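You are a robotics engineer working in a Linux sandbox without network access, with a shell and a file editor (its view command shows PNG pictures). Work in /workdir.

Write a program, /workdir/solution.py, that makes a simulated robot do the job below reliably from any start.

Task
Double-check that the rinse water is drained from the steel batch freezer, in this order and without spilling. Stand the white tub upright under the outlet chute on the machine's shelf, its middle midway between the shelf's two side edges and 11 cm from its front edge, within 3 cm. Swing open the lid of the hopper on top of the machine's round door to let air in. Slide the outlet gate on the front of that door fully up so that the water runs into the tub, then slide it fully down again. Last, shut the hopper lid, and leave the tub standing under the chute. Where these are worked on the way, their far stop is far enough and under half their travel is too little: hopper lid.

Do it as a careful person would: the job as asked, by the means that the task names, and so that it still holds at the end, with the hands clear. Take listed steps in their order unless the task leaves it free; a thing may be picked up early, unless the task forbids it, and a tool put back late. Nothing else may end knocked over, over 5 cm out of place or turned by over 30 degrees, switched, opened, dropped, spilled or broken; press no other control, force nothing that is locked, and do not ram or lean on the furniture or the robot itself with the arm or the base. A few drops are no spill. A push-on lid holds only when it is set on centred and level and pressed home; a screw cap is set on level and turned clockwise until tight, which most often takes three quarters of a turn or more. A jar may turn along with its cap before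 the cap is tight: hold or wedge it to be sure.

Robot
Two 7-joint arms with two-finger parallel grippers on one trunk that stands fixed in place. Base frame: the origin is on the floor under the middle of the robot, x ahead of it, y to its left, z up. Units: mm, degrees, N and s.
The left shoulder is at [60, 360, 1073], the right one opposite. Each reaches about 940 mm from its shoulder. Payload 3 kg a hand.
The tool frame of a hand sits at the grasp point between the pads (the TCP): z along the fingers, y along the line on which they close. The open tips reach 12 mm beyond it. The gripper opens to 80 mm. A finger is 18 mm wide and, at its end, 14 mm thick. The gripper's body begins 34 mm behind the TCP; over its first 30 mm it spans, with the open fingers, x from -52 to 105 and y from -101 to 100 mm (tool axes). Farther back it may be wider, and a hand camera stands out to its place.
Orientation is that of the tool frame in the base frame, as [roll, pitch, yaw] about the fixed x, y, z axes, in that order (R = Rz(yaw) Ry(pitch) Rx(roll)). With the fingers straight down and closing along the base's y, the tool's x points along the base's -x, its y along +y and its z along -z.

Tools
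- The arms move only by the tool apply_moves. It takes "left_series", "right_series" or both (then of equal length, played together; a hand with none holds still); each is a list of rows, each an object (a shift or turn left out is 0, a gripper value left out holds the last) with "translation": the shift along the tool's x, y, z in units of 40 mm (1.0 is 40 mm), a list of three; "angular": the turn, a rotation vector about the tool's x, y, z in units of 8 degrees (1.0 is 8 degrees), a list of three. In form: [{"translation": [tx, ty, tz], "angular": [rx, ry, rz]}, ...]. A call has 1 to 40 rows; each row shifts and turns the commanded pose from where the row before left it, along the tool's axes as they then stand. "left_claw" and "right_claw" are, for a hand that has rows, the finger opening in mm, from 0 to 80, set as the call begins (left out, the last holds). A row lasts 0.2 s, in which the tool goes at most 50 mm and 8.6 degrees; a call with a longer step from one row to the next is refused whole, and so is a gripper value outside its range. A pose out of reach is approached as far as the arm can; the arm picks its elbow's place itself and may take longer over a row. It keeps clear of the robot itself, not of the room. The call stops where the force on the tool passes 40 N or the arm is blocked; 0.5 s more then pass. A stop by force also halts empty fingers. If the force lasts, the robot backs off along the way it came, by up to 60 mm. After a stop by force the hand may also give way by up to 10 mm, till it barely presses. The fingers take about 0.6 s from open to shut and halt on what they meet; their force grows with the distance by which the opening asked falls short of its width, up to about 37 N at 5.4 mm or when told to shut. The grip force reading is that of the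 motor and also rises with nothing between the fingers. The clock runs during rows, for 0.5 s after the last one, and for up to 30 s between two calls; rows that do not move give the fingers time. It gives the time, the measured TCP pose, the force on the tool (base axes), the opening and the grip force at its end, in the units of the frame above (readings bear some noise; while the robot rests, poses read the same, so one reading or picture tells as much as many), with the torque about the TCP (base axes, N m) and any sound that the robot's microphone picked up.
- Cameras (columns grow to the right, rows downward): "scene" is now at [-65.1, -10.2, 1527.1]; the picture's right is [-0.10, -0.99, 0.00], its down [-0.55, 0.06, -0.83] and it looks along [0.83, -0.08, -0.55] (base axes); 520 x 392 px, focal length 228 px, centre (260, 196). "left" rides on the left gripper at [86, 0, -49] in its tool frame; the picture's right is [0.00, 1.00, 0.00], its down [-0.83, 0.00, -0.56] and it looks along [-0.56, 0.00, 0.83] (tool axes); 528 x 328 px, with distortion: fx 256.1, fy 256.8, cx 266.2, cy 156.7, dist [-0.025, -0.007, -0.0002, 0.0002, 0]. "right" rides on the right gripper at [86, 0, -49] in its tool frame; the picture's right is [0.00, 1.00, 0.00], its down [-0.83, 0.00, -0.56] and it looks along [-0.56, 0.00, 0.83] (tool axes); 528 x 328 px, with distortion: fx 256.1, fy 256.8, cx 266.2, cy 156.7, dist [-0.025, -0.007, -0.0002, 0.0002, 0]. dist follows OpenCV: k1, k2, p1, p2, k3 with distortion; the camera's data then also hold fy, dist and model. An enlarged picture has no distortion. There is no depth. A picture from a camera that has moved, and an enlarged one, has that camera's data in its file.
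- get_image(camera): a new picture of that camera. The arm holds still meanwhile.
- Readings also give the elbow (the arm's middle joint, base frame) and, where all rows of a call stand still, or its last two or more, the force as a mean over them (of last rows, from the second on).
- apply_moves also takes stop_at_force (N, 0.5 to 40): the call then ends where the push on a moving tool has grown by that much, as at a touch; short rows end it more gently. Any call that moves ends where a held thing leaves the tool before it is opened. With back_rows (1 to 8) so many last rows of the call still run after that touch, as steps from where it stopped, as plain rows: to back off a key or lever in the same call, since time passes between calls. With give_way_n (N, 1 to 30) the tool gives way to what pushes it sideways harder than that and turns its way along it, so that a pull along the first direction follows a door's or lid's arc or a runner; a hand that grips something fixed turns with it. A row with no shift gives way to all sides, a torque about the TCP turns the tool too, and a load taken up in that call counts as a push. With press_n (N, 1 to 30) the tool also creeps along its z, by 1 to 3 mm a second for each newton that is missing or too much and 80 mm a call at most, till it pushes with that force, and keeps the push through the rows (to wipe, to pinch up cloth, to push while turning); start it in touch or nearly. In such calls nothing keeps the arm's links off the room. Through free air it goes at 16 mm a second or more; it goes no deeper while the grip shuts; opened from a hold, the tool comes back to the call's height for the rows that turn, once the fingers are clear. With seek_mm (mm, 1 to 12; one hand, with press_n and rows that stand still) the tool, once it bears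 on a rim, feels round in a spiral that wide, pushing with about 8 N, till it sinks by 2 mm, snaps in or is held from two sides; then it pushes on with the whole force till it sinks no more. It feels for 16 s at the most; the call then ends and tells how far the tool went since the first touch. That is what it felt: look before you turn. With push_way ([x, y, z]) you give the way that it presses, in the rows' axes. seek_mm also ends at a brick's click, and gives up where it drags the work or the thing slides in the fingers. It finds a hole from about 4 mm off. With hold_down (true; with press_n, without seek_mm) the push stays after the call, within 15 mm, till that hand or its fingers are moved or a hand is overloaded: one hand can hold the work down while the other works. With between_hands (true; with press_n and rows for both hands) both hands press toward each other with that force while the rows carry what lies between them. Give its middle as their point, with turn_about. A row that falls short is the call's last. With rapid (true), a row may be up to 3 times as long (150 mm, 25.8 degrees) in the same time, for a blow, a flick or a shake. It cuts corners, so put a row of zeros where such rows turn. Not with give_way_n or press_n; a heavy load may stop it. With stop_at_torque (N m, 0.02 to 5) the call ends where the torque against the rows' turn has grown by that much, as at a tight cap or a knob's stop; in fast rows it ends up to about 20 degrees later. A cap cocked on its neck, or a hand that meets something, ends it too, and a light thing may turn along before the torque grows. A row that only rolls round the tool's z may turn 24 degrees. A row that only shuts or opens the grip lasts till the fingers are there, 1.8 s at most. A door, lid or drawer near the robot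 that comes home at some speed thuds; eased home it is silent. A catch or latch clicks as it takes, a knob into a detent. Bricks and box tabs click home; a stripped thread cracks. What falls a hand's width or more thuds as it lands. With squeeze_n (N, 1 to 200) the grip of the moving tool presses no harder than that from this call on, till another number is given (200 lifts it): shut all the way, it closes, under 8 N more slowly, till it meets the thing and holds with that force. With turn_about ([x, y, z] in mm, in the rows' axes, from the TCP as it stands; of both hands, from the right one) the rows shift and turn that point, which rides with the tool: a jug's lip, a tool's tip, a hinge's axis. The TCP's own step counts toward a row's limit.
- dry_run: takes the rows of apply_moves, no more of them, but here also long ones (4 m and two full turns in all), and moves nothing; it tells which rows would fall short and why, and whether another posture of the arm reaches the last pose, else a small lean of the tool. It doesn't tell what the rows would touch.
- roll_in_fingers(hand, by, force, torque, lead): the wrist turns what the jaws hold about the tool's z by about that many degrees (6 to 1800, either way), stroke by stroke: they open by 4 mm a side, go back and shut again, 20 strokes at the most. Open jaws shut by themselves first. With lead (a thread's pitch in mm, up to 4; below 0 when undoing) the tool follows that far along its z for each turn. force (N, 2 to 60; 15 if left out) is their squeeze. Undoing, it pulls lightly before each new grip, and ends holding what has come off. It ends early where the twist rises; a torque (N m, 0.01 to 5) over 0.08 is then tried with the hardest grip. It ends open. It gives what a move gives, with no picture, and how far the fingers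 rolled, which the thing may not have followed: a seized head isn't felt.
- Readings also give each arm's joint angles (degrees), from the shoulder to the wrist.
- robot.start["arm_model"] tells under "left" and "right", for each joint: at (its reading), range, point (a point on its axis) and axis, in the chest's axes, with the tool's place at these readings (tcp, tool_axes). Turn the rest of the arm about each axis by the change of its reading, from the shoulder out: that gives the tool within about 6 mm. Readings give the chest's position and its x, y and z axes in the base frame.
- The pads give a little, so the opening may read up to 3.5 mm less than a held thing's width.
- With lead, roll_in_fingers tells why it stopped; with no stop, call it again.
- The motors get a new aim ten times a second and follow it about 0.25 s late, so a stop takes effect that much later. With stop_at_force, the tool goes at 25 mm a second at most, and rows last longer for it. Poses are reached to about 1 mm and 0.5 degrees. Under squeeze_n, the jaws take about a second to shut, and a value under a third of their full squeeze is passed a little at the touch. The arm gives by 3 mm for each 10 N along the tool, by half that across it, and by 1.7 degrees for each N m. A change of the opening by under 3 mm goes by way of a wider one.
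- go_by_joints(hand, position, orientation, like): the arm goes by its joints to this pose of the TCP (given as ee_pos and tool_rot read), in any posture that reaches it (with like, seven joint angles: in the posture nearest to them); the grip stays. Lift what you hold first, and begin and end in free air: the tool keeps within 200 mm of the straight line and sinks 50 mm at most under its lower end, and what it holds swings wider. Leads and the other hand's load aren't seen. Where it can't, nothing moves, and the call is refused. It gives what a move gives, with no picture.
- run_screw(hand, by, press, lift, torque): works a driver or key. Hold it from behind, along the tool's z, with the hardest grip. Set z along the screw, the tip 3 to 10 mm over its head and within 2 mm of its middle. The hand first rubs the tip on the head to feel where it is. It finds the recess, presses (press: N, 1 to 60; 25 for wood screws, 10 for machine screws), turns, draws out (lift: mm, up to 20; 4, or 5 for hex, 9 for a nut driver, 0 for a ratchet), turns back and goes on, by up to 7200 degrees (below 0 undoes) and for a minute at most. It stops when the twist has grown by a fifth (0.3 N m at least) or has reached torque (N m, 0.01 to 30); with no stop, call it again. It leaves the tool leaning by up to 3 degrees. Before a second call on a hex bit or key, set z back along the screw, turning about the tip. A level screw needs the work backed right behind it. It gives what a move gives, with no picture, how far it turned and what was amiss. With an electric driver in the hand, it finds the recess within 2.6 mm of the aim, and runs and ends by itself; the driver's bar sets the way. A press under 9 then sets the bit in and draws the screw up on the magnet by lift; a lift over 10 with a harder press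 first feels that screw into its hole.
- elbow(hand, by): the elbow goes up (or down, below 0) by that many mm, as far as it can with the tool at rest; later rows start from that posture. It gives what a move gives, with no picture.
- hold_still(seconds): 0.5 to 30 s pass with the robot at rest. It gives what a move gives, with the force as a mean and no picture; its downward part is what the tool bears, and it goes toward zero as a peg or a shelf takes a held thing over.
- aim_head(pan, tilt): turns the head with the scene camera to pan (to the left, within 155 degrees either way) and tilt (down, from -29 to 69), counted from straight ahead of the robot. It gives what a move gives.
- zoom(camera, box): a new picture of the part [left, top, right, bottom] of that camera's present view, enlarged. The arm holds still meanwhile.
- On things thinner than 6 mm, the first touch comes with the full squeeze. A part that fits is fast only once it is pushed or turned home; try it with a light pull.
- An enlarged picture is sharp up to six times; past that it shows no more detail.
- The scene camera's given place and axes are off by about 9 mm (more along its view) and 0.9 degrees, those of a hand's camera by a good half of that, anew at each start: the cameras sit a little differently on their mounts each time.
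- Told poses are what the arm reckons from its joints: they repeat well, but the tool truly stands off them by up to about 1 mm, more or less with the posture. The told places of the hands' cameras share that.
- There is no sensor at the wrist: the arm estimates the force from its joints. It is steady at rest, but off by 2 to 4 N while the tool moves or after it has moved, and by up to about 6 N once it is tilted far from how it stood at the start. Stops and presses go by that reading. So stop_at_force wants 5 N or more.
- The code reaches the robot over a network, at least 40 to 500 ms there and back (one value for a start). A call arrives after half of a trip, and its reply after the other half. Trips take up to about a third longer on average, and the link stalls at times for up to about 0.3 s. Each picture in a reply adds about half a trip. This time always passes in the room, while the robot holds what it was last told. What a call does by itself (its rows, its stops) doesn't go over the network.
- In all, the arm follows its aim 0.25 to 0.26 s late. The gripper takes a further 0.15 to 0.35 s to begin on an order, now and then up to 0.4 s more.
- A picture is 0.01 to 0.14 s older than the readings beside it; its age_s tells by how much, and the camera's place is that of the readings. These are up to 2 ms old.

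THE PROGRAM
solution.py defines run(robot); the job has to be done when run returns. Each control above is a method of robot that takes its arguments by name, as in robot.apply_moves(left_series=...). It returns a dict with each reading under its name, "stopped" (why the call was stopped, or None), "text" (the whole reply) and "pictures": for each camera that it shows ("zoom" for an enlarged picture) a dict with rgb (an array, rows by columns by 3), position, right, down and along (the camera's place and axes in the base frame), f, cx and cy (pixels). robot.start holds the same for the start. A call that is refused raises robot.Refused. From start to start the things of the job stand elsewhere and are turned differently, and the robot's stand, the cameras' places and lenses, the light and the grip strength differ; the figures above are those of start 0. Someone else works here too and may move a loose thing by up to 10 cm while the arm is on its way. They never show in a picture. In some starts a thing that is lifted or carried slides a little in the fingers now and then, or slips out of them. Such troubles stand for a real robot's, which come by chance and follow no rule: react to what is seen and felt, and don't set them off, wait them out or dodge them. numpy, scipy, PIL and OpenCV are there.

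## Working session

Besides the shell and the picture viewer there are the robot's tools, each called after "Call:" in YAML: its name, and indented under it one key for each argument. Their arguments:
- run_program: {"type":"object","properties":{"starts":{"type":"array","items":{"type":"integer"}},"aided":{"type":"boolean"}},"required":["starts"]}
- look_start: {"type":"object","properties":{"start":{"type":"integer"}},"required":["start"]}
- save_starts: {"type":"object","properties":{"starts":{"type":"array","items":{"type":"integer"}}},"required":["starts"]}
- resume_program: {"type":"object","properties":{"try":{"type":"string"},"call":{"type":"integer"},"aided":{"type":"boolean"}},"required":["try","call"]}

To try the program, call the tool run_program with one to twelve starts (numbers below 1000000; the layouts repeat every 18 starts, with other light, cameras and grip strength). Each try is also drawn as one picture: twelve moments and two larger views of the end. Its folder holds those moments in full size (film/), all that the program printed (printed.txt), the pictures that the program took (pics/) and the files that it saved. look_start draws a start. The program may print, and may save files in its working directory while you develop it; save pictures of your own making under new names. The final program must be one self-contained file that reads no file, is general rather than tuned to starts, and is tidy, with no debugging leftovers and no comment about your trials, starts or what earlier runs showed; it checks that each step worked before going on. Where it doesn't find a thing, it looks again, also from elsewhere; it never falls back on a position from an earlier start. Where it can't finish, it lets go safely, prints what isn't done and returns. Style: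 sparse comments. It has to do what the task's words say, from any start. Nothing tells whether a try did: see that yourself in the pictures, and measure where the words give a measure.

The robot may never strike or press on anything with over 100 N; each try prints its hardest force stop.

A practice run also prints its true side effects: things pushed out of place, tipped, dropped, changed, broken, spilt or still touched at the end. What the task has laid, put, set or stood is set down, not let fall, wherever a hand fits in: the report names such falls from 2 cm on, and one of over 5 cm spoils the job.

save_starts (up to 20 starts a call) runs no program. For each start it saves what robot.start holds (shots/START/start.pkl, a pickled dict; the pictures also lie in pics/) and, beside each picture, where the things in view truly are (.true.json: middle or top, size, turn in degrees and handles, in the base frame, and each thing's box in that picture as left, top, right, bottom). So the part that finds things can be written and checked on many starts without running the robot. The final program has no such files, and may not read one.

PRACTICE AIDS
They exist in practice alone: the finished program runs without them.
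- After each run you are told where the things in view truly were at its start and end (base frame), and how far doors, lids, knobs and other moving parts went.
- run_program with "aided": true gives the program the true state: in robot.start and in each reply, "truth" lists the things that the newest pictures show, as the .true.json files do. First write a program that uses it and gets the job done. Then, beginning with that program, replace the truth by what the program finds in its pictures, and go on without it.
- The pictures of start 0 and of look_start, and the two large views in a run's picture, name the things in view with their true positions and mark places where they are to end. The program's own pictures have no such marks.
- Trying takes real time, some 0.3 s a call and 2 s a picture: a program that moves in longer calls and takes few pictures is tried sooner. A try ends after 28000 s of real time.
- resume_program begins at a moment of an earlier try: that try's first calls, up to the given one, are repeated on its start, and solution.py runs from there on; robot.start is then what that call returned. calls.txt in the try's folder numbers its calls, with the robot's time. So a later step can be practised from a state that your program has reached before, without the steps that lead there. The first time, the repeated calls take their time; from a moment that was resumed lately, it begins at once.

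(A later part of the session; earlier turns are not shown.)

```bash
cd /workdir && ls . src dev runs && cat src/a_model.py src/b_vision.py
```

```text
.:
dev
pics
runs
shots
solution.py
src
start0

dev:
a.png
b.png
ba.py
ba2.py
cal0.npy
exp1.py
exp2.py
exp3.py
exp4.py
exp5.py
exp6.py
exp7.py
exp8.py
help.py
lib0.py
m0.png
m1.png
mont.py
ov.py
ov2.py
t1.py
t2.py
t3.py
tile.py
tr.py
tri.py
tv1.py

runs:
002_start0
002_start11
002_start14
003_start0
004_start0
005_start14
005_start8
006_start0
007_start7
008_start4
009_start0
010_start11

src:
a_model.py
b_vision.py
"""Drain the batch freezer's rinse water into the white tub.

Places are in the machine's frame unless named otherwise (mm, degrees): the origin is on top of
the shelf, x points to the right as one faces the machine, y into the machine, z up.
"""
import cv2
import numpy as np
from scipy.ndimage import gaussian_filter1d, map_coordinates
from scipy.optimize import least_squares
from scipy.spatial.transform import Rotation

SHELF_HEIGHT = 530.0
SHELF_FRONT = -160.0
GOAL = np.array([0.0, SHELF_FRONT + 110.0])

FACE = 183.1
# Labels on the front face: colour, (left, right, bottom, top), the sides with a clean edge.
LABELS = [
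    ("blue", (-167.0, 213.3, 786.4, 828.2), "lrbt"),
    ("blue", (-235.4, -182.2, 738.0, 823.5), "lrbt"),
    ("red", (-307.8, -176.9, 335.3, 444.5), "lrbt"),
    ("white", (-240.1, -177.3, 733.0, 829.5), "lrbt"),
    ("white", (-284.3, -207.2, 585.0, 640.5), "lrt"),
    ("white", (-295.3, -197.5, 447.0, 585.0), "lr"),
]

TUB_HEIGHT, TUB_RIM, TUB_TOP, TUB_FOOT = 215.0, 110.0, 106.0, 94.0
HINGE = np.array([0.0, 143.0, 810.0])
LID_STOP, LID_STAYS_OPEN = 102.0, 85.0
TAB_RADIUS, TAB_WIDTH = 145.0, 32.0
LOOP_MIDDLE = np.array([0.0, -1.0, 700.0])
LOOP_HALF = np.array([60.0, 25.0])
BAR = 9.0
GATE_TRAVEL = 62.0


class Trouble(Exception):
    pass


def turn(axis, degrees):
    return Rotation.from_euler(axis, degrees, degrees=True).as_matrix()


def pose(rotation, position):
    result = np.eye(4)
    result[:3, :3], result[:3, 3] = rotation, position
    return result


def apply(frame, points):
    return np.asarray(points, float) @ frame[:3, :3].T + frame[:3, 3]


def machine_frame(place):
    return pose(turn("z", place[3]), place[:3])


def small_motion(values):
    return pose(Rotation.from_rotvec(values[3:], degrees=True).as_matrix(), values[:3])


class Picture:
    def __init__(self, camera, data):
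        self.camera = camera
        axes = np.column_stack([data["right"], data["down"], data["along"]])
        self.told = pose(Rotation.from_matrix(axes).as_matrix(), data["position"])
        self.focal = np.array([data["f"], data.get("fy", data["f"])])
        self.centre = np.array([data["cx"], data["cy"]]) - 0.5
        self.distortion = np.asarray(data.get("dist", np.zeros(5)), float)
        rgb = cv2.GaussianBlur(np.asarray(data["rgb"], np.float32), (0, 0), 0.6)
        self.size = np.array(rgb.shape[1::-1])
        light = rgb.mean(axis=2)
        cast = np.median(rgb[light > 25] / light[light > 25][:, None], axis=0)
        red, green, blue = np.moveaxis(rgb / cast, 2, 0)
        self.layers = {"white": light, "red": red - (green + blue) / 2,
                       "blue": blue - (red + green) / 2}

    def project(self, local):
        """Pixels of points in the camera's axes, and which of them are in view."""
        flat = np.clip(local[..., :2] / np.maximum(local[..., 2:], 1.0), -1.6, 1.6)
        r2 = (flat ** 2).sum(axis=-1, keepdims=True)
        k1, k2, p1, p2 = self.distortion[:4]
        skew = np.array([p2, p1])
        flat = flat * (1 + k1 * r2 + k2 * r2 ** 2 + 2 * (flat @ skew)[..., None]) + skew * r2
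        pixels = flat * self.focal + self.centre
        return pixels, (local[..., 2] > 1) & ((pixels > 3) & (pixels < self.size - 4)).all(axis=-1)

    def read(self, layer, pixels):
        return map_coordinates(self.layers[layer], [pixels[..., 1], pixels[..., 0]],
                               order=1, mode="nearest")


def label_edges():
    """Points along the labels' edges, the directions into the labels, and their colours."""
    points, inward, colours = [], [], []
    for colour, (left, right, bottom, top), sides in LABELS:
        edges = {"l": ((left, bottom), (left, top), (1, 0, 0)),
                 "r": ((right, bottom), (right, top), (-1, 0, 0)),
                 "b": ((left, bottom), (right, bottom), (0, 0, 1)),
                 "t": ((left, top), (right, top), (0, 0, -1))}
        for first, last, direction in (edges[side] for side in sides):
            count = int(np.hypot(*np.subtract(last, first)) / 8)
            for x, z in np.linspace(first, last, count + 2)[1:-1]:
                points.append((x, FACE, z))
                inward.append(direction)
                colours.append(colour)
    return np.array(points), np.array(inward, float), np.array(colours)


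def label_match(picture, camera, places):
    """How well the coloured labels show for each machine place: 1 for each that fits fully."""
    angle = np.radians(places[:, 3:])
    to_camera = np.linalg.inv(camera)
    total = np.zeros(len(places))
    for colour, (left, right, bottom, top), _ in LABELS[:3]:
        xs = np.linspace(left + 12, right - 12, int((right - left) / 35) + 1)
        zs = np.linspace(bottom + 8, top - 8, 3)
        inside = [(x, z) for x in xs for z in zs]
        around = [(x, z) for x in xs for z in (bottom - 16, top + 16)]
        around += [(x, z) for x in (left - 16, right + 16) for z in zs]
        for points, sign in ((inside, 1), (around, -1)):
            x, z = np.transpose(points)
            offsets = np.stack([x * np.cos(angle) - FACE * np.sin(angle),
                                x * np.sin(angle) + FACE * np.cos(angle), z + 0 * angle], axis=-1)
            pixels, seen = picture.project(apply(to_camera, places[:, None, :3] + offsets))
            tint = picture.read(colour, pixels) / (picture.read("white", pixels) + 20)
            full = 0.2 if colour == "blue" else 0.5
            total += sign * (np.clip(tint / full - 0.3, 0, 1) * seen).mean(axis=1)
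    return total


def grid(*axes):
    return np.stack(np.meshgrid(*axes, indexing="ij"), axis=-1).reshape(-1, len(axes))


class Sight:
    """The machine's place in the base frame and the cameras' true mounts, and what follows."""

    def __init__(self):
        self.place = None
        self.mounts = {}
        self.spread = np.inf

    @property
    def frame(self):
        return machine_frame(self.place)

    def camera(self, picture):
        return picture.told @ small_motion(self.mounts.get(picture.camera, np.zeros(6)))

    def viewpoint(self, picture):
        return np.linalg.inv(self.frame) @ self.camera(picture)

    def project(self, picture, points):
        return picture.project(apply(np.linalg.inv(self.viewpoint(picture)), points))

    def search(self, picture):
        """Find the machine roughly, wherever it stands before the robot."""
        places = grid(np.arange(350, 1050, 20.0), np.arange(-560, 561, 20.0), [SHELF_HEIGHT],
                      np.arange(-170, -9, 8.0))
        scores = np.concatenate([label_match(picture, self.camera(picture), part)
                                 for part in np.array_split(places, 12)])
        match, place = max((self.search_near(picture, places[i]) for i in np.argsort(-scores)[:6]),
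                           key=lambda found: found[0])
        if match > 1.1:
            self.place = place
        return match > 1.1

    def search_near(self, picture, place):
        steps = np.arange(-32, 33, 8.0)
        for _ in range(3):
            places = grid(place[0] + steps, place[1] + steps, SHELF_HEIGHT + np.arange(-12, 13, 6),
                          place[3] + np.arange(-6, 7, 2.0))
            scores = label_match(picture, self.camera(picture), places)
            place = places[scores.argmax()]
        return scores.max(), place

    def find_edges(self, picture, reach):
        """The labels' edges within `reach` mm of where they are expected."""
        points, inward, colours = label_edges()
        pixels, seen = self.project(picture, points)
        along = self.project(picture, points + np.cross(inward, [0, 1, 0]))[0] - pixels
        normals = along[:, ::-1] * [1, -1] / (np.linalg.norm(along, axis=1, keepdims=True) + 1e-9)
        scale = ((self.project(picture, points + inward)[0] - pixels) * normals).sum(axis=1)
        normals *= np.sign(scale)[:, None]
        window = np.clip(reach * np.abs(scale), 1.5, 20)
        steps = np.arange(-23, 23.1, 0.25)
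        lines = pixels[:, None] + steps[:, None] * normals[:, None]
        profiles = np.zeros(lines.shape[:2])
        for colour in picture.layers:
            profiles[colours == colour] = picture.read(colour, lines[colours == colour])
        slopes = 4 * gaussian_filter1d(profiles, 2, axis=1, order=1)
        best = np.where(np.abs(steps) <= window[:, None], slopes, -np.inf).argmax(axis=1)
        before, peak, after = (slopes[np.arange(len(best)), best + k] for k in (-1, 0, 1))
        shift = steps[best] + 0.125 * (before - after) / np.minimum(before - 2 * peak + after, -1e-6)
        clear = seen & (peak > np.maximum(before, after))
        clear &= np.where(colours == "white", (peak > 8) & (reach < 7), peak > 3)
        return points[clear], (pixels + shift[:, None] * normals)[clear], normals[clear]

    def fit(self, pictures):
        """Fit the machine's place and the cameras' mounts to the labels in all the pictures."""
        cameras = sorted({picture.camera for picture in pictures})
        mount_doubt = np.array([3.0, 3.0, 5.0, 0.4, 0.4, 0.4])
        arm_doubt = np.array([0.5, 0.5, 0.5, 0.06, 0.06, 0.06])
        doubt = np.array([mount_doubt * (1.7 if name == "scene" else 1) for name in cameras]
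                         + [arm_doubt] * len(pictures))
        values = np.concatenate([self.place] + [self.mounts.get(name, np.zeros(6)) for name in cameras]
                                + [np.zeros(6)] * len(pictures))

        def misfit(values, edges):
            frame, errors = machine_frame(values), values[4:].reshape(-1, 6)
            misses = []
            for picture, own, (points, pixels, normals) in zip(pictures, errors[len(cameras):], edges):
                camera = picture.told @ small_motion(errors[cameras.index(picture.camera)] + own)
                expected = picture.project(apply(np.linalg.inv(camera) @ frame, points))[0]
                misses.append(((expected - pixels) * normals).sum(axis=1))
            misses = np.concatenate(misses)
            robust = np.sign(misses) * np.sqrt(np.log1p((misses / 0.6) ** 2))
            return np.concatenate([robust, (errors / doubt).ravel(), [(values[2] - SHELF_HEIGHT) / 3]])

        for reach in (20, 12, 6, 3, 3):
            edges = [self.find_edges(picture, reach) for picture in pictures]
            solution = least_squares(misfit, values, args=(edges,), max_nfev=15)
            values = solution.x
            self.place = values[:4]
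            self.mounts.update(zip(cameras, values[4:].reshape(-1, 6)))
        count = sum(len(points) for points, _, _ in edges)
        fitting = (np.abs(solution.fun[:count]) < 1).sum()
        covariance = np.linalg.inv(solution.jac.T @ solution.jac + 1e-9 * np.eye(len(values)))
        self.spread = np.sqrt(np.diag(covariance)[:3].max())
        return fitting > 60 * len(pictures) and fitting > 0.7 * count
```

```bash
cd /workdir && cat dev/lib0.py dev/help.py dev/exp5.py dev/exp8.py dev/tr.py dev/tv1.py dev/t3.py
```

```text
import numpy as np, pickle, cv2
from scipy.spatial.transform import Rotation as Rot
from scipy.optimize import least_squares

def unit(v):
    v=np.asarray(v,float); return v/np.linalg.norm(v)
def rotv(v): return cv2.Rodrigues(np.asarray(v,float))[0]
def pose(R,p):
    T=np.eye(4); T[:3,:3]=R; T[:3,3]=p; return T
def tool(p,z,x):
    z=unit(z); x=unit(np.asarray(x,float)-np.dot(x,z)*z)
    return pose(np.c_[x,np.cross(z,x),z],p)
def RZ(d): return rotv([0,0,np.radians(d)])
def RX(d): return rotv([np.radians(d),0,0])
def RY(d): return rotv([0,np.radians(d),0])
CAM=pose(np.c_[[0,1,0],unit([-0.8276,0,-0.5613]),unit([-0.5613,0,0.8276])],[86,0,-49])
def look(eye,at,up):
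    z=unit(np.subtract(at,eye)); d=-unit(np.asarray(up,float)-np.dot(up,z)*z)
    return pose(np.c_[np.cross(d,z),d,z],eye)@np.linalg.inv(CAM)

class Kin:
    def __init__(s,start,side):
        m=start['arm_model'][side]
        s.at=np.array(m['at']); s.lim=np.array(m['range']); c=np.array(start['chest position'])
        s.pt=np.array(m['point'])+c; s.ax=np.array([unit(a) for a in m['axis']])
        s.T0=pose(Rot.from_matrix(np.array(m['tool_axes']).T).as_matrix(),np.array(m['tcp'])+c)
    def fk(s,q):
        R=np.eye(3); t=np.zeros(3); P=[];A=[]
        for a,p,d in zip(s.ax,s.pt,np.radians(q-s.at)):
            P.append(R@p+t); A.append(R@a)
            r=rotv(a*d); t=t+R@(p-r@p); R=R@r
        return pose(R,t)@s.T0,np.array(P),np.array(A)
    def ik(s,T,q0,n=60,centre=0.0):
        q=np.array(q0,float); mid=s.lim.mean(1); half=(s.lim[:,1]-s.lim[:,0])/2
        for i in range(n):
            F,P,A=s.fk(q)
            e=np.r_[(T[:3,3]-F[:3,3])/300,Rot.from_matrix(T[:3,:3]@F[:3,:3].T).as_rotvec()]
            if np.abs(e).max()<1e-3 and (centre==0 or i>n-10): break
            J=np.r_[np.cross(A,F[:3,3]-P).T/300,A.T]
            Ji=J.T@np.linalg.inv(J@J.T+1e-3*np.eye(6))
            dq=Ji@e
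            if centre and i<n-10: dq+=(np.eye(7)-Ji@J)@(-centre*((q-mid)/half)**3)
            dq*=min(1,0.4/np.abs(dq).max())
            q=np.clip(q+np.degrees(dq),s.lim[:,0]+2,s.lim[:,1]-2)
        return q,np.abs(e).max()*300
    def margin(s,q): return np.minimum(q-s.lim[:,0],s.lim[:,1]-q).min()

def true_frame(things):
    l=[t for t in things if t['name']=='hopper lid'][0]
    ax=np.array(l['axis']); R=RZ(np.degrees(np.arctan2(-ax[1],-ax[0])))
    return pose(R,np.array(l['pivot'])-R@[0,143,810])
def reading(r,side): return pose(Rot.from_euler('xyz',r[side+'_tool_rot'],degrees=True).as_matrix(),r[side+'_ee_pos'])
def rows_between(A,B,step=40,turn=7,n=None):
    w=Rot.from_matrix(A[:3,:3].T@B[:3,:3]).as_rotvec(); d=B[:3,3]-A[:3,3]
    n=n or max(1,int(np.ceil(max(np.linalg.norm(d)/step,np.degrees(np.linalg.norm(w))/turn))))
    return [pose(A[:3,:3]@rotv(w*k/n),A[:3,3]+d*k/n) for k in range(1,n+1)]
def series(A,Ts):
    out=[]
    for B in Ts:
        D=np.linalg.inv(A)@B
        out.append({'translation':(D[:3,3]/40).tolist(),'angular':(Rot.from_matrix(D[:3,:3]).as_rotvec(degrees=True)/8).tolist()}); A=B
    return out

class X:
    def __init__(s,robot,side=None):
        np.set_printoptions(precision=1,suppress=True,linewidth=160)
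        s.robot=robot; s.r=robot.start; s.M=true_frame(s.r['truth']); s.Mi=np.linalg.inv(s.M)
        s.side=side or ('right' if s.M[1,1]>-0.2 else 'left')
    def here(s): return s.Mi@reading(s.r,s.side)
    def now(s,r=None): return {t['name'][:6]:t['now'] for t in (r or s.r).get('truth',[]) if t['name'] in('hopper lid','outlet gate')}
    def show(s,tag):
        r=s.r
        if tag: print(tag,np.round(r[s.side+'_joint angles']).astype(int),s.here()[:3,3],'F',s.Mi[:3,:3]@r[s.side+'_force'],r[s.side+'_width'],r['stopped'] or '',list(s.now().values()),r['clock'],[v for k,v in r.items() if 'sound' in k or 'hear' in k] or '')
    def path(s,Ts,claw=None,tag='',**k):
        if claw is not None: k[s.side+'_claw']=claw
        s.r=s.robot.apply_moves(**{s.side+'_series':series(s.here(),Ts)},**k); s.show(tag); return s.r
    def go(s,T,step=40,**k): return s.path(rows_between(s.here(),T,step),**k)
    def still(s,n=4,**k): return s.path([s.here()]*n,**k)
    def tub(s): 
        t=[t for t in s.robot.get_image(camera='scene')['truth'] if 'white ice' in t['name']][0]
        return (s.Mi@np.r_[t['centre'],1])[:3],t['tilt']
def lid(a,back=0,p0=35):
    p=np.array([0,143,810])+RX(-a)@[0,-145,0]; R=RX(-p0*max(0,1-a/100)); z=R@[0,1,0]
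    return tool(p-z*(4+back),z,R@[0,0,-1])

def pitched(p,deg): R=RX(-deg); return tool(p,R@[0,1,0],R@[0,0,-1])
def run(robot):
    x=X(robot); sg=1 if x.side=='right' else -1
    def pics(): robot.get_image(camera=x.side); robot.get_image(camera='scene')
    x.go(pitched([-100,-200,600],60),claw=70,tag='via')
    c,_=x.tub(); g=np.array([c[0]-107,c[1],201])
    x.go(pitched([-130,-170,330],75),tag='front'); pics()
    x.go(pitched(g+[-40,-10,40],75),tag='hover'); pics()
    c,_=x.tub(); print(c); g=np.array([c[0]-107,c[1],201])
    x.go(pitched(g+[0,-8,34],75),step=15); x.go(pitched(g,75),step=5,stop_at_force=8,tag='down')
    x.still(claw=0,squeeze_n=200,tag='grip'); print(x.tub()); g=x.here()[:3,3]
    x.go(pitched(g+[0,0,10],75),step=4,tag='lift'); print(x.tub()); pics()
    e=np.array([-107,-50,g[2]])
    x.go(pitched(e+[0,0,10],75),step=12,tag='carry'); print(x.tub())
    x.go(pitched(e,75),step=3,tag='set'); print(x.tub())
    x.still(claw=60,tag='open'); x.go(pitched(e+[0,-10,45],75),step=15); print(x.tub()); x.go(pitched([-130,-200,330],75)); pics()
    x.go(pitched([0,-150,600],45))
    x.go(lid(0,80),claw=50,tag='pre'); x.go(lid(0),step=15); x.still(claw=0,squeeze_n=10,tag='grip')
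    x.path([lid(b) for b in np.linspace(0,102,27)[1:]],tag='open'); x.still(claw=45); x.go(lid(102,120)); pics()
    x.go(pitched([60*sg,-120,880],20))
    G=lambda h,b=0: pitched(np.array([60*sg,-1,700+h])-RX(-25)@[0,b,0],25)
    x.go(G(0,80),claw=30,tag='pre'); pics(); x.go(G(0),step=5,stop_at_force=8,tag='in'); x.still(claw=0,squeeze_n=200,tag='grip'); pics()
    for h in (10,40,66): x.go(G(h),step=5,tag=f'up{h}')
    def z():
        p=robot.start['pictures']['scene']; d=(x.M@[0,-20,230,1])[:3]-p['position']; k=d@p['along']
        u,v=p['cx']+p['f']*(d@p['right'])/k, p['cy']+p['f']*(d@p['down'])/k
        robot.zoom(camera='scene',box=[int(u-60),int(v-45),int(u+60),int(v+45)])
    for t in (.5,1,2,4,8,15):
        z(); x.r=robot.hold_still(seconds=t); x.show('wait')
    z(); pics()
    for h in (30,-4): x.go(G(h),step=5,tag=f'down{h}')
    x.still(claw=30); x.go(G(0,100),step=15,tag='out'); x.go(pitched([0,-120,880],20))
    x.go(lid(102,80),claw=45); x.go(lid(102),step=15); x.still(claw=0,squeeze_n=10,tag='grip')
    x.path([lid(b) for b in np.linspace(102,0,35)[1:]],tag='shut'); x.still(claw=50); x.go(lid(0,100),tag='end'); pics()

def pitched(p,deg): R=RX(-deg); return tool(p,R@[0,1,0],R@[0,0,-1])
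def rim(c,sd,up=0,out=0,pitch=55,lean=5):
    R=RY(sd*lean)@RX(-pitch)
    return tool([c[0]+sd*(107+out),c[1],207+up],R@[0,1,0],R@[0,0,-1])
def run(robot):
    x=X(robot)
    x.go(pitched([-100,-200,600],60),claw=80)
    for sd,goal in ((-1,(0,-50)),(-1,(-2,60)),(-1,(2,30)),(1,(2,75)),(1,(0,-50))):
        c,_=x.tub()
        x.go(rim((c[0],-170),sd,60,40),claw=80); x.go(rim(c,sd,34,40),step=15,stop_at_force=8,tag='hover')
        c,_=x.tub()
        x.go(rim(c,sd,34,24),step=15,stop_at_force=6); x.go(rim(c,sd,0,24),step=5,stop_at_force=6,tag='down'); x.go(rim(c,sd,0,0),step=5,stop_at_force=6,tag='in')
        print(c,x.tub())
        x.still(claw=0,squeeze_n=200,tag='grip'); print(x.tub())
        x.go(rim(c,sd,12),step=4,stop_at_force=10,tag='lift'); print(x.tub())
        x.go(rim(goal,sd,12),step=5,stop_at_force=10,tag='carry')
        x.go(rim(goal,sd,0),step=3); x.still(claw=80); x.go(rim(goal,sd,0,24),step=5,stop_at_force=6);x.go(rim(goal,sd,34,24),step=5,stop_at_force=6,tag='up'); print(goal,x.tub())
        x.go(rim(goal,sd,34,60)); x.go(rim((goal[0],-200),sd,60,60))
import json, numpy as np, sys
def truth(i):
    T={}
    for c in ('scene','left','right'):
        for t in json.load(open(f'/workdir/shots/{i}/pics/000_{c}.true.json'))['things']: T[t['name']]=t
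    return T
if __name__=='__main__':
  for i in map(int,sys.argv[1:]):
    T=truth(i)
    l=T['hopper lid']; ax=np.array(l['axis']); yaw=np.degrees(np.arctan2(-ax[1],-ax[0]))
    y=np.radians(yaw); R=np.array([[np.cos(y),-np.sin(y),0],[np.sin(y),np.cos(y),0],[0,0,1]])
    o=np.array(l['pivot'])-R@[0,143,810]
    L=lambda p:np.round(R.T@(np.array(p)-o)).astype(int).tolist()
    tub=[t for n,t in T.items() if 'tub' in n and 'white' in n]
    print(i,np.round(o),round(yaw,1),T.get('batch freezer shelf',{}).get('top'),T.get('batch freezer shelf',{}).get('yaw'),[(L(t['centre']),t['size'],t['centre']) for t in tub],L(T['outlet gate']['handles'][0]),L(T['hopper lid']['handles'][0]), T['outlet gate']['shut_open'],l['shut_open'])
import sys,pickle,time; sys.path.insert(0,'dev')
exec(open('src/a_model.py').read()+open('src/b_vision.py').read())
from tr import truth; from lib0 import true_frame
np.set_printoptions(precision=1,suppress=True,linewidth=160)
for i in map(int,sys.argv[1:]):
    s=pickle.load(open(f'shots/{i}/start.pkl','rb')); M=true_frame(list(truth(i).values())); t=np.r_[M[:3,3],np.degrees(np.arctan2(M[1,0],M[0,0]))]
    t0=time.time(); S=Sight(); p=Picture('scene',s['pictures']['scene']); ok=S.search(p); a=S.place-t if ok else None; m=label_match(p,S.camera(p),S.place[None]) if ok else 0
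    ok2=S.fit([p]); print(i,ok,m,a,ok2,S.place-t,len(S.find_edges(p,3)[0]),round(S.spread,1),round(time.time()-t0,1))
import sys; sys.path.insert(0,'dev')
from lib0 import *; from tr import truth
import lib0
exec(open('src/a_model.py').read()+open('src/b_vision.py').read())
np.set_printoptions(precision=1,suppress=True,linewidth=160)
def view(eye,at,roll):
    T=look(eye,at,(0,0,-1))@CAM@pose(RZ(roll),[0,0,0])@np.linalg.inv(CAM); return T
def cov(Ts):
    P,N,C=label_edges(); mount=np.array([3,3,5,.4,.4,.4]); arm=np.array([.5,.5,.5,.06,.06,.06])
    def pr(T,v,P,k):
        X=apply(np.linalg.inv(T@CAM@small_motion(v[4:10]+v[10+6*k:16+6*k]))@machine_frame(v[:4]),P); return X[:,:2]/X[:,2:]*256
    z=np.zeros(10+6*len(Ts)); sel=[]
    for k,T in enumerate(Ts):
        u=pr(T,z,P,k); e=(T@CAM)[:3,3]; s=(75-e[1])/(P[:,1]-e[1]); H=e+(P-e)*s[:,None]
        ok=(abs(u[:,0])<260)&(u[:,1]>-152)&(u[:,1]<90)&~((abs(H[:,0])<70)&(H[:,2]<815))
        t=pr(T,z,P+np.cross(N,[0,1,0]),k)-u; n=t[:,::-1]*[1,-1]/np.linalg.norm(t,axis=1)[:,None]; sel.append((ok,n,u))
    f=lambda v:np.concatenate([((pr(T,v,P,k)-u)*n).sum(1)[ok]/0.6 for k,(T,(ok,n,u)) in enumerate(zip(Ts,sel))]+[v[4:10]/mount,v[10:]/np.tile(arm,len(Ts)),[v[2]/3]])
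    J=np.array([(f(z+1e-4*e)-f(z))/1e-4 for e in np.eye(len(z))]).T; Cv=np.linalg.inv(J.T@J)
    return np.sqrt(np.diag(Cv))[:4],[int(s[0].sum()) for s in sel]
sets={
'A':[((130,-250,880),(-40,183,680),0),((-230,-210,820),(-60,183,680),-40),((-60,-240,580),(-80,183,680),60)],
'B':[((130,-250,880),(-40,183,680),30),((-230,-210,820),(-60,183,680),-50),((-60,-240,580),(-80,183,680),50)],
'C':[((140,-230,860),(-40,183,700),45),((-60,-200,920),(-80,183,700),0),((-260,-180,760),(-60,183,700),-45),((-80,-230,600),(-100,183,620),0)],
'D':[((140,-230,860),(-40,183,700),-45),((-60,-200,920),(-80,183,700),0),((-260,-180,760),(-60,183,700),45),((-80,-230,600),(-100,183,620),0)],
}
for n,vs in sets.items():
    Ts=[view(*v) for v in vs]; print(n,cov(Ts),[T[:3,3].round() for T in Ts])
    for i,side in ((0,'right'),(3,'right'),(10,'right'),(7,'right'),(11,'right'),(14,'left')):
        s=pickle.load(open(f'shots/{i}/start.pkl','rb')); M=true_frame(list(truth(i).values())); K=Kin(s,side); q=K.at; o=[]
        for T in Ts:
            mm=99;w=0
            for B in rows_between(K.fk(q)[0],M@T): q,e=K.ik(B,q,n=14,centre=0.1); mm=min(mm,K.margin(q)); w=max(w,e)
            o.append((round(mm),round(e),round(q[3]),round(q[4])))
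        print('   ',i,o)
```

View /workdir/start0/pics/000_scene.png

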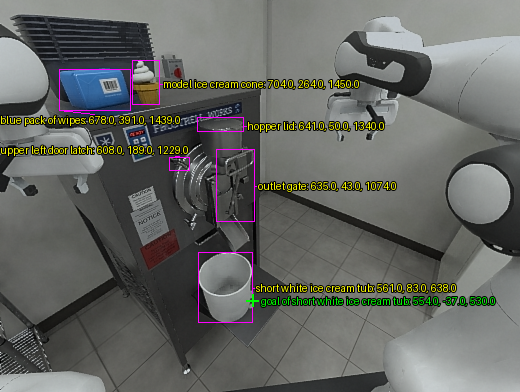

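```bash
cd /workdir && ls runs/007_start7/pics runs/007_start7 && cat dev/tile.py && cat runs/007_start7/printed.txt | head -60 && python3 dev/tr.py 0 1 2 3 4 5 6 7 8 9 10 11 12 13 14 15 16 17 | cut -c1-170
```

```text
runs/007_start7:
calls.txt
film
film.png
pics
printed.txt
solution.py

runs/007_start7/pics:
000_left.json
000_left.png
000_right.json
000_right.png
000_scene.json
000_scene.png
002_scene.json
002_scene.png
004_right.json
004_right.png
005_scene.json
005_scene.png
007_right.json
007_right.png
008_scene.json
008_scene.png
009_scene.json
009_scene.png
014_scene.json
014_scene.png
016_scene.json
016_scene.png
017_right.json
017_right.png
018_scene.json
018_scene.png
020_scene.json
020_scene.png
022_scene.json
022_scene.png
025_scene.json
025_scene.png
027_right.json
027_right.png
028_scene.json
028_scene.png
038_right.json
038_right.png
039_scene.json
039_scene.png
042_right.json
042_right.png
043_scene.json
043_scene.png
047_right.json
047_right.png
048_scene.json
048_scene.png
053_zoom.json
053_zoom.png
055_zoom.json
055_zoom.png
057_zoom.json
057_zoom.png
060_zoom.json
060_zoom.png
063_zoom.json
063_zoom.png
066_zoom.json
066_zoom.png
069_zoom.json
069_zoom.png
070_right.json
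070_right.png
071_scene.json
071_scene.png
086_right.json
086_right.png
087_scene.json
087_scene.png
import sys, cv2, numpy as np
out=sys.argv[1]; n=int(sys.argv[2]); sc=float(sys.argv[3]); ims=[cv2.imread(f) for f in sys.argv[4:]]
ims=[cv2.resize(i,None,fx=sc,fy=sc,interpolation=cv2.INTER_AREA if sc<1 else cv2.INTER_CUBIC) for i in ims]
H=max(i.shape[0] for i in ims);W=max(i.shape[1] for i in ims)
m=np.zeros((H*((len(ims)+n-1)//n),W*n,3),np.uint8)
for j,im in enumerate(ims): m[j//n*H:j//n*H+im.shape[0], j%n*W:j%n*W+im.shape[1]]=im
cv2.imwrite(out,m)
via [ 23 -44   2 159  18  39 -32] [ -99.8 -200.4  600. ] F [ 1.8 -0.1  2.3] 70.0  [-0.0, -0.0] 2.2 
front [ 34   3   4 160  32   3 -39] [-130.3 -169.   330.2] F [2.7 1.7 2.5] 70.0  [-0.0, -0.0] 4.8 
hover [ 47  38  -5 118  21  10 -22] [-163.2   43.9  241.6] F [ 0.8 -0.4  3.1] 70.0  [-0.0, -0.0] 7.5 
[-55.9 -34.5 108. ]
down [ 39  38   4 131  23  -3 -27] [-162.4  -34.5  200.3] F [3.  2.4 0.4] 70.0  [-0.0, -0.0] 12.8 
grip [ 39  38   3 131  23  -3 -27] [-162.4  -34.5  200.5] F [3.3 2.4 0.5] 4.8  [-0.0, -0.0] 15.1 
(array([-58.7, -28.8, 108. ]), 0)
lift [ 38  36   4 132  23  -4 -27] [-162.9  -34.2  210.4] F [3.4 0.4 0.5] 4.2  [-0.0, -0.0] 16.8 
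(array([-63.6, -29.5, 112. ]), 3)
carry [ 27  36   8 133  20  -4 -32] [-107.3  -50.1  210.2] F [ 1.5 -0.4  2.3] 4.2  [-0.0, -0.0] 19.5 
(array([ -7.1, -45.1, 112. ]), 3)
set [ 28  38   8 132  20  -4 -32] [-105.8  -50.3  200.8] F [ 0.9 -0.4  2.7] 4.8  [-0.0, -0.0] 21.4 
(array([ -1.4, -45.1, 108. ]), 0)
open [ 28  38   7 132  20  -4 -32] [-106.6  -49.9  200.6] F [0.9 0.9 2.2] 59.7  [-0.0, -0.0] 24.1 
(array([ -3.5, -44.4, 108. ]), 0)
pre [  0 -24  13 115  44  45 -50] [ -0.1 -70.3 857.7] F [2.5 0.2 1.7] 49.6  [-0.0, -0.0] 32.8 
grip [  2 -14  18 113  44  35 -51] [ -0.1  -5.2 812. ] F [3.7 2.5 2.6] 32.0  [-0.0, -0.0] 37.4 
open [ 12  20  25  69  61  10 -69] [ -0.2 168.4 952. ] F [3.9 0.4 6.1] 32.0  [102.0, -0.0] 43.4 
pre [-10 -20  19 128  80  36 -88] [ 59.2 -74.6 734.2] F [ 1.5 -0.6  2.6] 29.8  [102.0, -0.0] 52.3 
in [ -7  -6  24 119  83  27 -92] [ 60.6  -0.5 699.7] F [ 1.8 -1.   0.9] 29.8  [102.0, -0.0] 57.1 
grip [ -7  -6  24 119  83  27 -92] [ 58.9  -0.3 699.6] F [-0.5 -0.6  1.5] 9.2  [102.0, -0.0] 59.0 
up10 [ -7  -7  24 119  82  26 -90] [ 59.   -0.3 703.5] F [ -3.4  -1.4 -11.1] 9.2  [102.0, 4.1] 61.1 
up40 [ -7  -8  24 117  76  28 -84] [ 59.9  -0.9 739.7] F [-0.3  0.3 -9.4] 9.4  [102.0, 39.9] 63.5 
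up66 [ -8  -9  24 115  72  30 -79] [ 60.   -1.2 762.1] F [ -1.7  -0.4 -23.1] 9.4  [102.0, 62.0] 65.5 
wait [ -8  -9  24 115  72  30 -79] [ 60.   -1.2 762.1] F [ -1.1  -0.4 -22.4] 9.4  [102.0, 62.0] 67.0 
wait [ -8  -9  24 115  72  30 -79] [ 60.2  -1.2 762.3] F [ -1.3  -0.6 -22.7] 9.4  [102.0, 62.0] 69.2 
wait [ -8  -9  24 115  72  30 -79] [ 60.3  -1.3 762.4] F [ -1.6  -0.6 -22.1] 9.4  [102.0, 62.0] 72.2 
wait [ -8  -9  24 115  72  30 -79] [ 60.5  -1.6 762.7] F [ -1.6  -0.6 -21.3] 9.4  [102.0, 62.0] 77.3 
wait [ -8  -9  24 115  72  30 -79] [ 60.6  -1.7 763.1] F [ -2.1  -2.8 -21.2] 9.4  [102.0, 62.0] 86.4 
wait [ -8  -9  24 115  72  30 -79] [ 60.9  -2.2 763.6] F [ -0.6  -3.2 -19.2] 9.4  [102.0, 62.0] 102.5 
down30 [ -7  -9  23 116  76  28 -85] [ 61.   -1.9 746.9] F [ 1.1 -0.5  7.7] 9.5  [102.0, 45.1] 105.8 
down-4 [ -6  -7  23 119  84  26 -93] [ 61.   -2.  701.7] F [ 0.7 -0.7 15.3] 9.4  [102.0, -0.0] 108.7 ['thud']
out [ -8 -22  17 130  80  36 -90] [ 59.9 -89.9 729.2] F [2.3 1.3 2.3] 29.9  [102.0, 0.0] 113.7 
grip [ 10  20  28  69  60   9 -69] [ -0.2 169.4 951.8] F [ 1.6 -1.1  3. ] 32.0  [102.0, -0.0] 124.2 
shut [  0 -14  19 113  45  36 -51] [  1.1  -5.4 812.7] F [4.5 2.  5.8] 32.1  [0.7, -0.0] 131.7 
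end [ -3 -26  14 116  46  48 -51] [ -0.3 -86.4 870.1] F [1.  0.3 1.9] 50.2  [-0.0, -0.0] 135.0 
0 [589.  -2. 530.] -45.0 [589.0, -2.0, 530.0] -45.0 [([-80, 40, 108], [214.0, 211.0, 215.0], [561.0, 83.0, 638.0])] [0, 26, 603] [0, 2, 810] [0.0, 62.0] [0.0, 102.0]
1 [624. -37. 530.] -45.0 [624.0, -37.0, 530.0] -45.0 [([-66, 63, 108], [214.0, 211.0, 215.0], [622.0, 54.0, 638.0])] [1, 25, 603] [1, 2, 810] [0.0, 62.0] [0.0, 102.0]
2 [589.  -2. 530.] -45.0 None None [([-36, 60, 108], [214.0, 211.0, 215.0], [606.0, 66.0, 638.0])] [0, 26, 603] [0, 2, 810] [0.0, 62.0] [0.0, 102.0]
3 [ 695. -108.  530.] -45.0 [695.0, -108.0, 530.0] -45.0 [([-64, 46, 108], [214.0, 211.0, 215.0], [682.0, -30.0, 638.0])] [1, 25, 603] [1, 2, 810] [0.0, 62.0] [0.0, 102.0
4 [589.  -2. 530.] -45.0 [589.0, -2.0, 530.0] -45.0 [([-58, 33, 108], [214.0, 211.0, 215.0], [571.0, 62.0, 638.0])] [0, 26, 603] [0, 2, 810] [0.0, 62.0] [0.0, 102.0]
5 [624. -37. 530.] -45.0 [624.0, -37.0, 530.0] -45.0 [([-34, 34, 108], [214.0, 211.0, 215.0], [624.0, 11.0, 638.0])] [1, 25, 603] [1, 2, 810] [0.0, 62.0] [0.0, 102.0]
6 [624. -37. 530.] -45.0 [624.0, -37.0, 530.0] -45.0 [([-61, 27, 108], [214.0, 211.0, 215.0], [600.0, 25.0, 638.0])] [1, 25, 603] [1, 2, 810] [0.0, 62.0] [0.0, 102.0]
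7 [ 624. -108.  530.] -45.0 None None [([-16, 54, 108], [214.0, 211.0, 215.0], [651.0, -59.0, 638.0])] [1, 25, 603] [1, 2, 810] [0.0, 62.0] [0.0, 102.0]
8 [ 624. -108.  530.] -45.0 [624.0, -108.0, 530.0] -45.0 [([-54, 55, 108], [214.0, 211.0, 215.0], [624.0, -31.0, 638.0])] [1, 25, 603] [1, 2, 810] [0.0, 62.0] [0.0, 102.0
9 [624. -37. 530.] -45.0 [624.0, -37.0, 530.0] -45.0 [([-66, 54, 108], [214.0, 211.0, 215.0], [615.0, 48.0, 638.0])] [1, 25, 603] [1, 2, 810] [0.0, 62.0] [0.0, 102.0]
10 [660.  -2. 530.] -45.0 [660.0, -2.0, 530.0] -45.0 [([-44, 27, 108], [214.0, 211.0, 215.0], [648.0, 48.0, 638.0])] [-1, 25, 603] [0, 2, 810] [0.0, 62.0] [0.0, 102.0]
11 [615. -68. 530.] -90.0 None None [([-20, 54, 108], [214.0, 211.0, 215.0], [669.0, -48.0, 638.0])] [0, 25, 603] [0, 2, 810] [0.0, 62.0] [0.0, 102.0]
12 [660. -73. 530.] -45.0 None None [([-19, 33, 108], [214.0, 211.0, 215.0], [670.0, -36.0, 638.0])] [-1, 25, 603] [-1, 2, 810] [0.0, 62.0] [0.0, 102.0]
13 [589. -73. 530.] -45.0 [589.0, -73.0, 530.0] -45.0 [([-35, 62, 108], [214.0, 211.0, 215.0], [608.0, -4.0, 638.0])] [0, 26, 603] [-1, 2, 810] [0.0, 62.0] [0.0, 102.0]
14 [599.  12. 530.] -135.0 None None [([-36, 38, 108], [214.0, 211.0, 215.0], [651.0, 11.0, 638.0])] [0, 26, 603] [0, 2, 810] [0.0, 62.0] [0.0, 102.0]
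15 [589.  -2. 530.] -45.0 [589.0, -2.0, 530.0] -45.0 [([-77, 72, 108], [214.0, 211.0, 215.0], [585.0, 103.0, 638.0])] [0, 26, 603] [0, 2, 810] [0.0, 62.0] [0.0, 102.0]
16 [624. -37. 530.] -45.0 [624.0, -37.0, 530.0] -45.0 [([-35, 61, 108], [214.0, 211.0, 215.0], [642.0, 31.0, 638.0])] [1, 25, 603] [1, 2, 810] [0.0, 62.0] [0.0, 102.0]
17 [589. -73. 530.] -45.0 [589.0, -73.0, 530.0] -45.0 [([-49, 48, 108], [214.0, 211.0, 215.0], [588.0, -4.0, 638.0])] [0, 26, 603] [-1, 2, 810] [0.0, 62.0] [0.0, 102.0]
```

```bash
cd /workdir && python3 - <<'E'
import pickle,json
s=pickle.load(open('shots/0/start.pkl','rb'))
print(s.keys())
print(json.dumps(json.load(open('shots/0/pics/000_scene.true.json')))[:3000])
print(s['arm_model']['right'])
print({k:v for k,v in s['pictures']['left'].items() if k!='rgb'})
E
```

```text
dict_keys(['stopped', 'text', 'clock', 'left_ee_pos', 'left_tool_rot', 'left_force', 'left_torque', 'left_width', 'left_grip_force', 'left_joint angles', 'left_elbow', 'right_ee_pos', 'right_tool_rot', 'right_force', 'right_torque', 'right_width', 'right_grip_force', 'right_joint angles', 'right_elbow', 'chest position', 'chest axes', 'head pan, tilt', 'pictures', 'arm_model'])
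{"time_s": 0.0, "things": [{"name": "short white ice cream tub", "centre": [561.0, 83.0, 638.0], "size": [214.0, 211.0, 215.0], "yaw": 39.0, "tilt": 0, "foot_top_z": [530.0, 745.0], "box": [198, 252, 252, 322]}, {"name": "batch freezer shelf", "top": [589.0, -2.0, 530.0], "size": [320.0, 300.0], "yaw": -45.0}, {"name": "hopper lid", "centre": [641.0, 50.0, 1340.0], "handles": [[590.0, -1.0, 1340.0]], "moves": "turns", "axis": [-0.71, 0.71, 0.0], "pivot": [690.0, 99.0, 1340.0], "now": -0.0, "shut_open": [0.0, 102.0], "box": [197, 117, 243, 131]}, {"name": "outlet gate", "centre": [635.0, 43.0, 1074.0], "handles": [[607.0, 16.0, 1133.0]], "moves": "slides", "axis": [0.0, 0.0, 1.0], "now": -0.0, "shut_open": [0.0, 62.0], "box": [216, 149, 254, 221]}, {"name": "upper left door latch", "centre": [608.0, 189.0, 1229.0], "handles": [[598.0, 184.0, 1233.0]], "moves": "turns", "axis": [-0.71, -0.71, 0.0], "pivot": [631.0, 218.0, 1233.0], "now": -0.0, "shut_open": [0.0, 110.0], "box": [169, 157, 189, 170]}, {"name": "blue pack of wipes", "centre": [678.0, 391.0, 1439.0], "size": [135.0, 90.0, 92.0], "yaw": -35.0, "tilt": 0, "foot_top_z": [1393.0, 1485.0], "box": [59, 69, 130, 110]}, {"name": "model ice cream cone", "centre": [704.0, 264.0, 1450.0], "size": [72.0, 72.0, 114.0], "yaw": -45.0, "tilt": 0, "foot_top_z": [1393.0, 1507.0], "box": [132, 60, 159, 104]}]}
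{'at': [3.05, -5.7, -2.71, 90.44, -0.37, 95.34, 0.4], 'range': [[-164.0, 164.0], [-99.0, 99.0], [-164.0, 164.0], [6.0, 174.0], [-164.0, 164.0], [-33.0, 179.0], [-209.0, 119.0]], 'point': [[60.0, -360.0, 0.0], [60.0, -360.0, 0.0], [28.7, -361.7, 314.4], [110.8, -361.2, 322.6], [485.6, -359.5, 439.9], [485.6, -359.5, 439.9], [573.4, -359.2, 332.8]], 'axis': [[0.0, 0.0, 1.0], [-0.0532, 0.9986, 0.0], [-0.0992, -0.0053, 0.9951], [-0.0061, 1.0, 0.0047], [0.9958, 0.0057, 0.0916], [-0.0055, 1.0, -0.0017], [-0.0015, -0.0017, -1.0]], 'slides': [False, False, False, False, False, False, False], 'tcp': [573.3, -359.3, 232.8], 'tool_axes': [[-1.0, 0.0015, 0.0015], [0.0015, 1.0, -0.0017], [-0.0015, -0.0017, -1.0]]}
{'position': array([ 252.3,  360.3, 1354.8]), 'right': array([ 5.0e-04,  1.0e+00, -1.3e-03]), 'down': array([8.269e-01, 3.000e-04, 5.623e-01]), 'along': array([ 0.5624, -0.0014, -0.8269]), 'f': 256.1, 'cx': 266.2, 'cy': 156.7, 'fy': 256.8, 'dist': array([-0.025 , -0.007 , -0.0002,  0.0002,  0.    ]), 'model': 'radial', 'age_s': 0.049}
```

```bash
cd /workdir && P=runs/007_start7/pics; python3 dev/tile.py dev/a.png 3 1 $P/004_right.png $P/007_right.png $P/017_right.png $P/027_right.png $P/038_right.png $P/042_right.png $P/047_right.png $P/070_right.png $P/086_right.png; python3 dev/tile.py dev/b.png 3 1 $P/005_scene.png $P/008_scene.png $P/028_scene.png $P/039_scene.png $P/043_scene.png $P/071_scene.png $P/087_scene.png $P/055_zoom.png $P/069_zoom.png
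```

```text
(no output)
```

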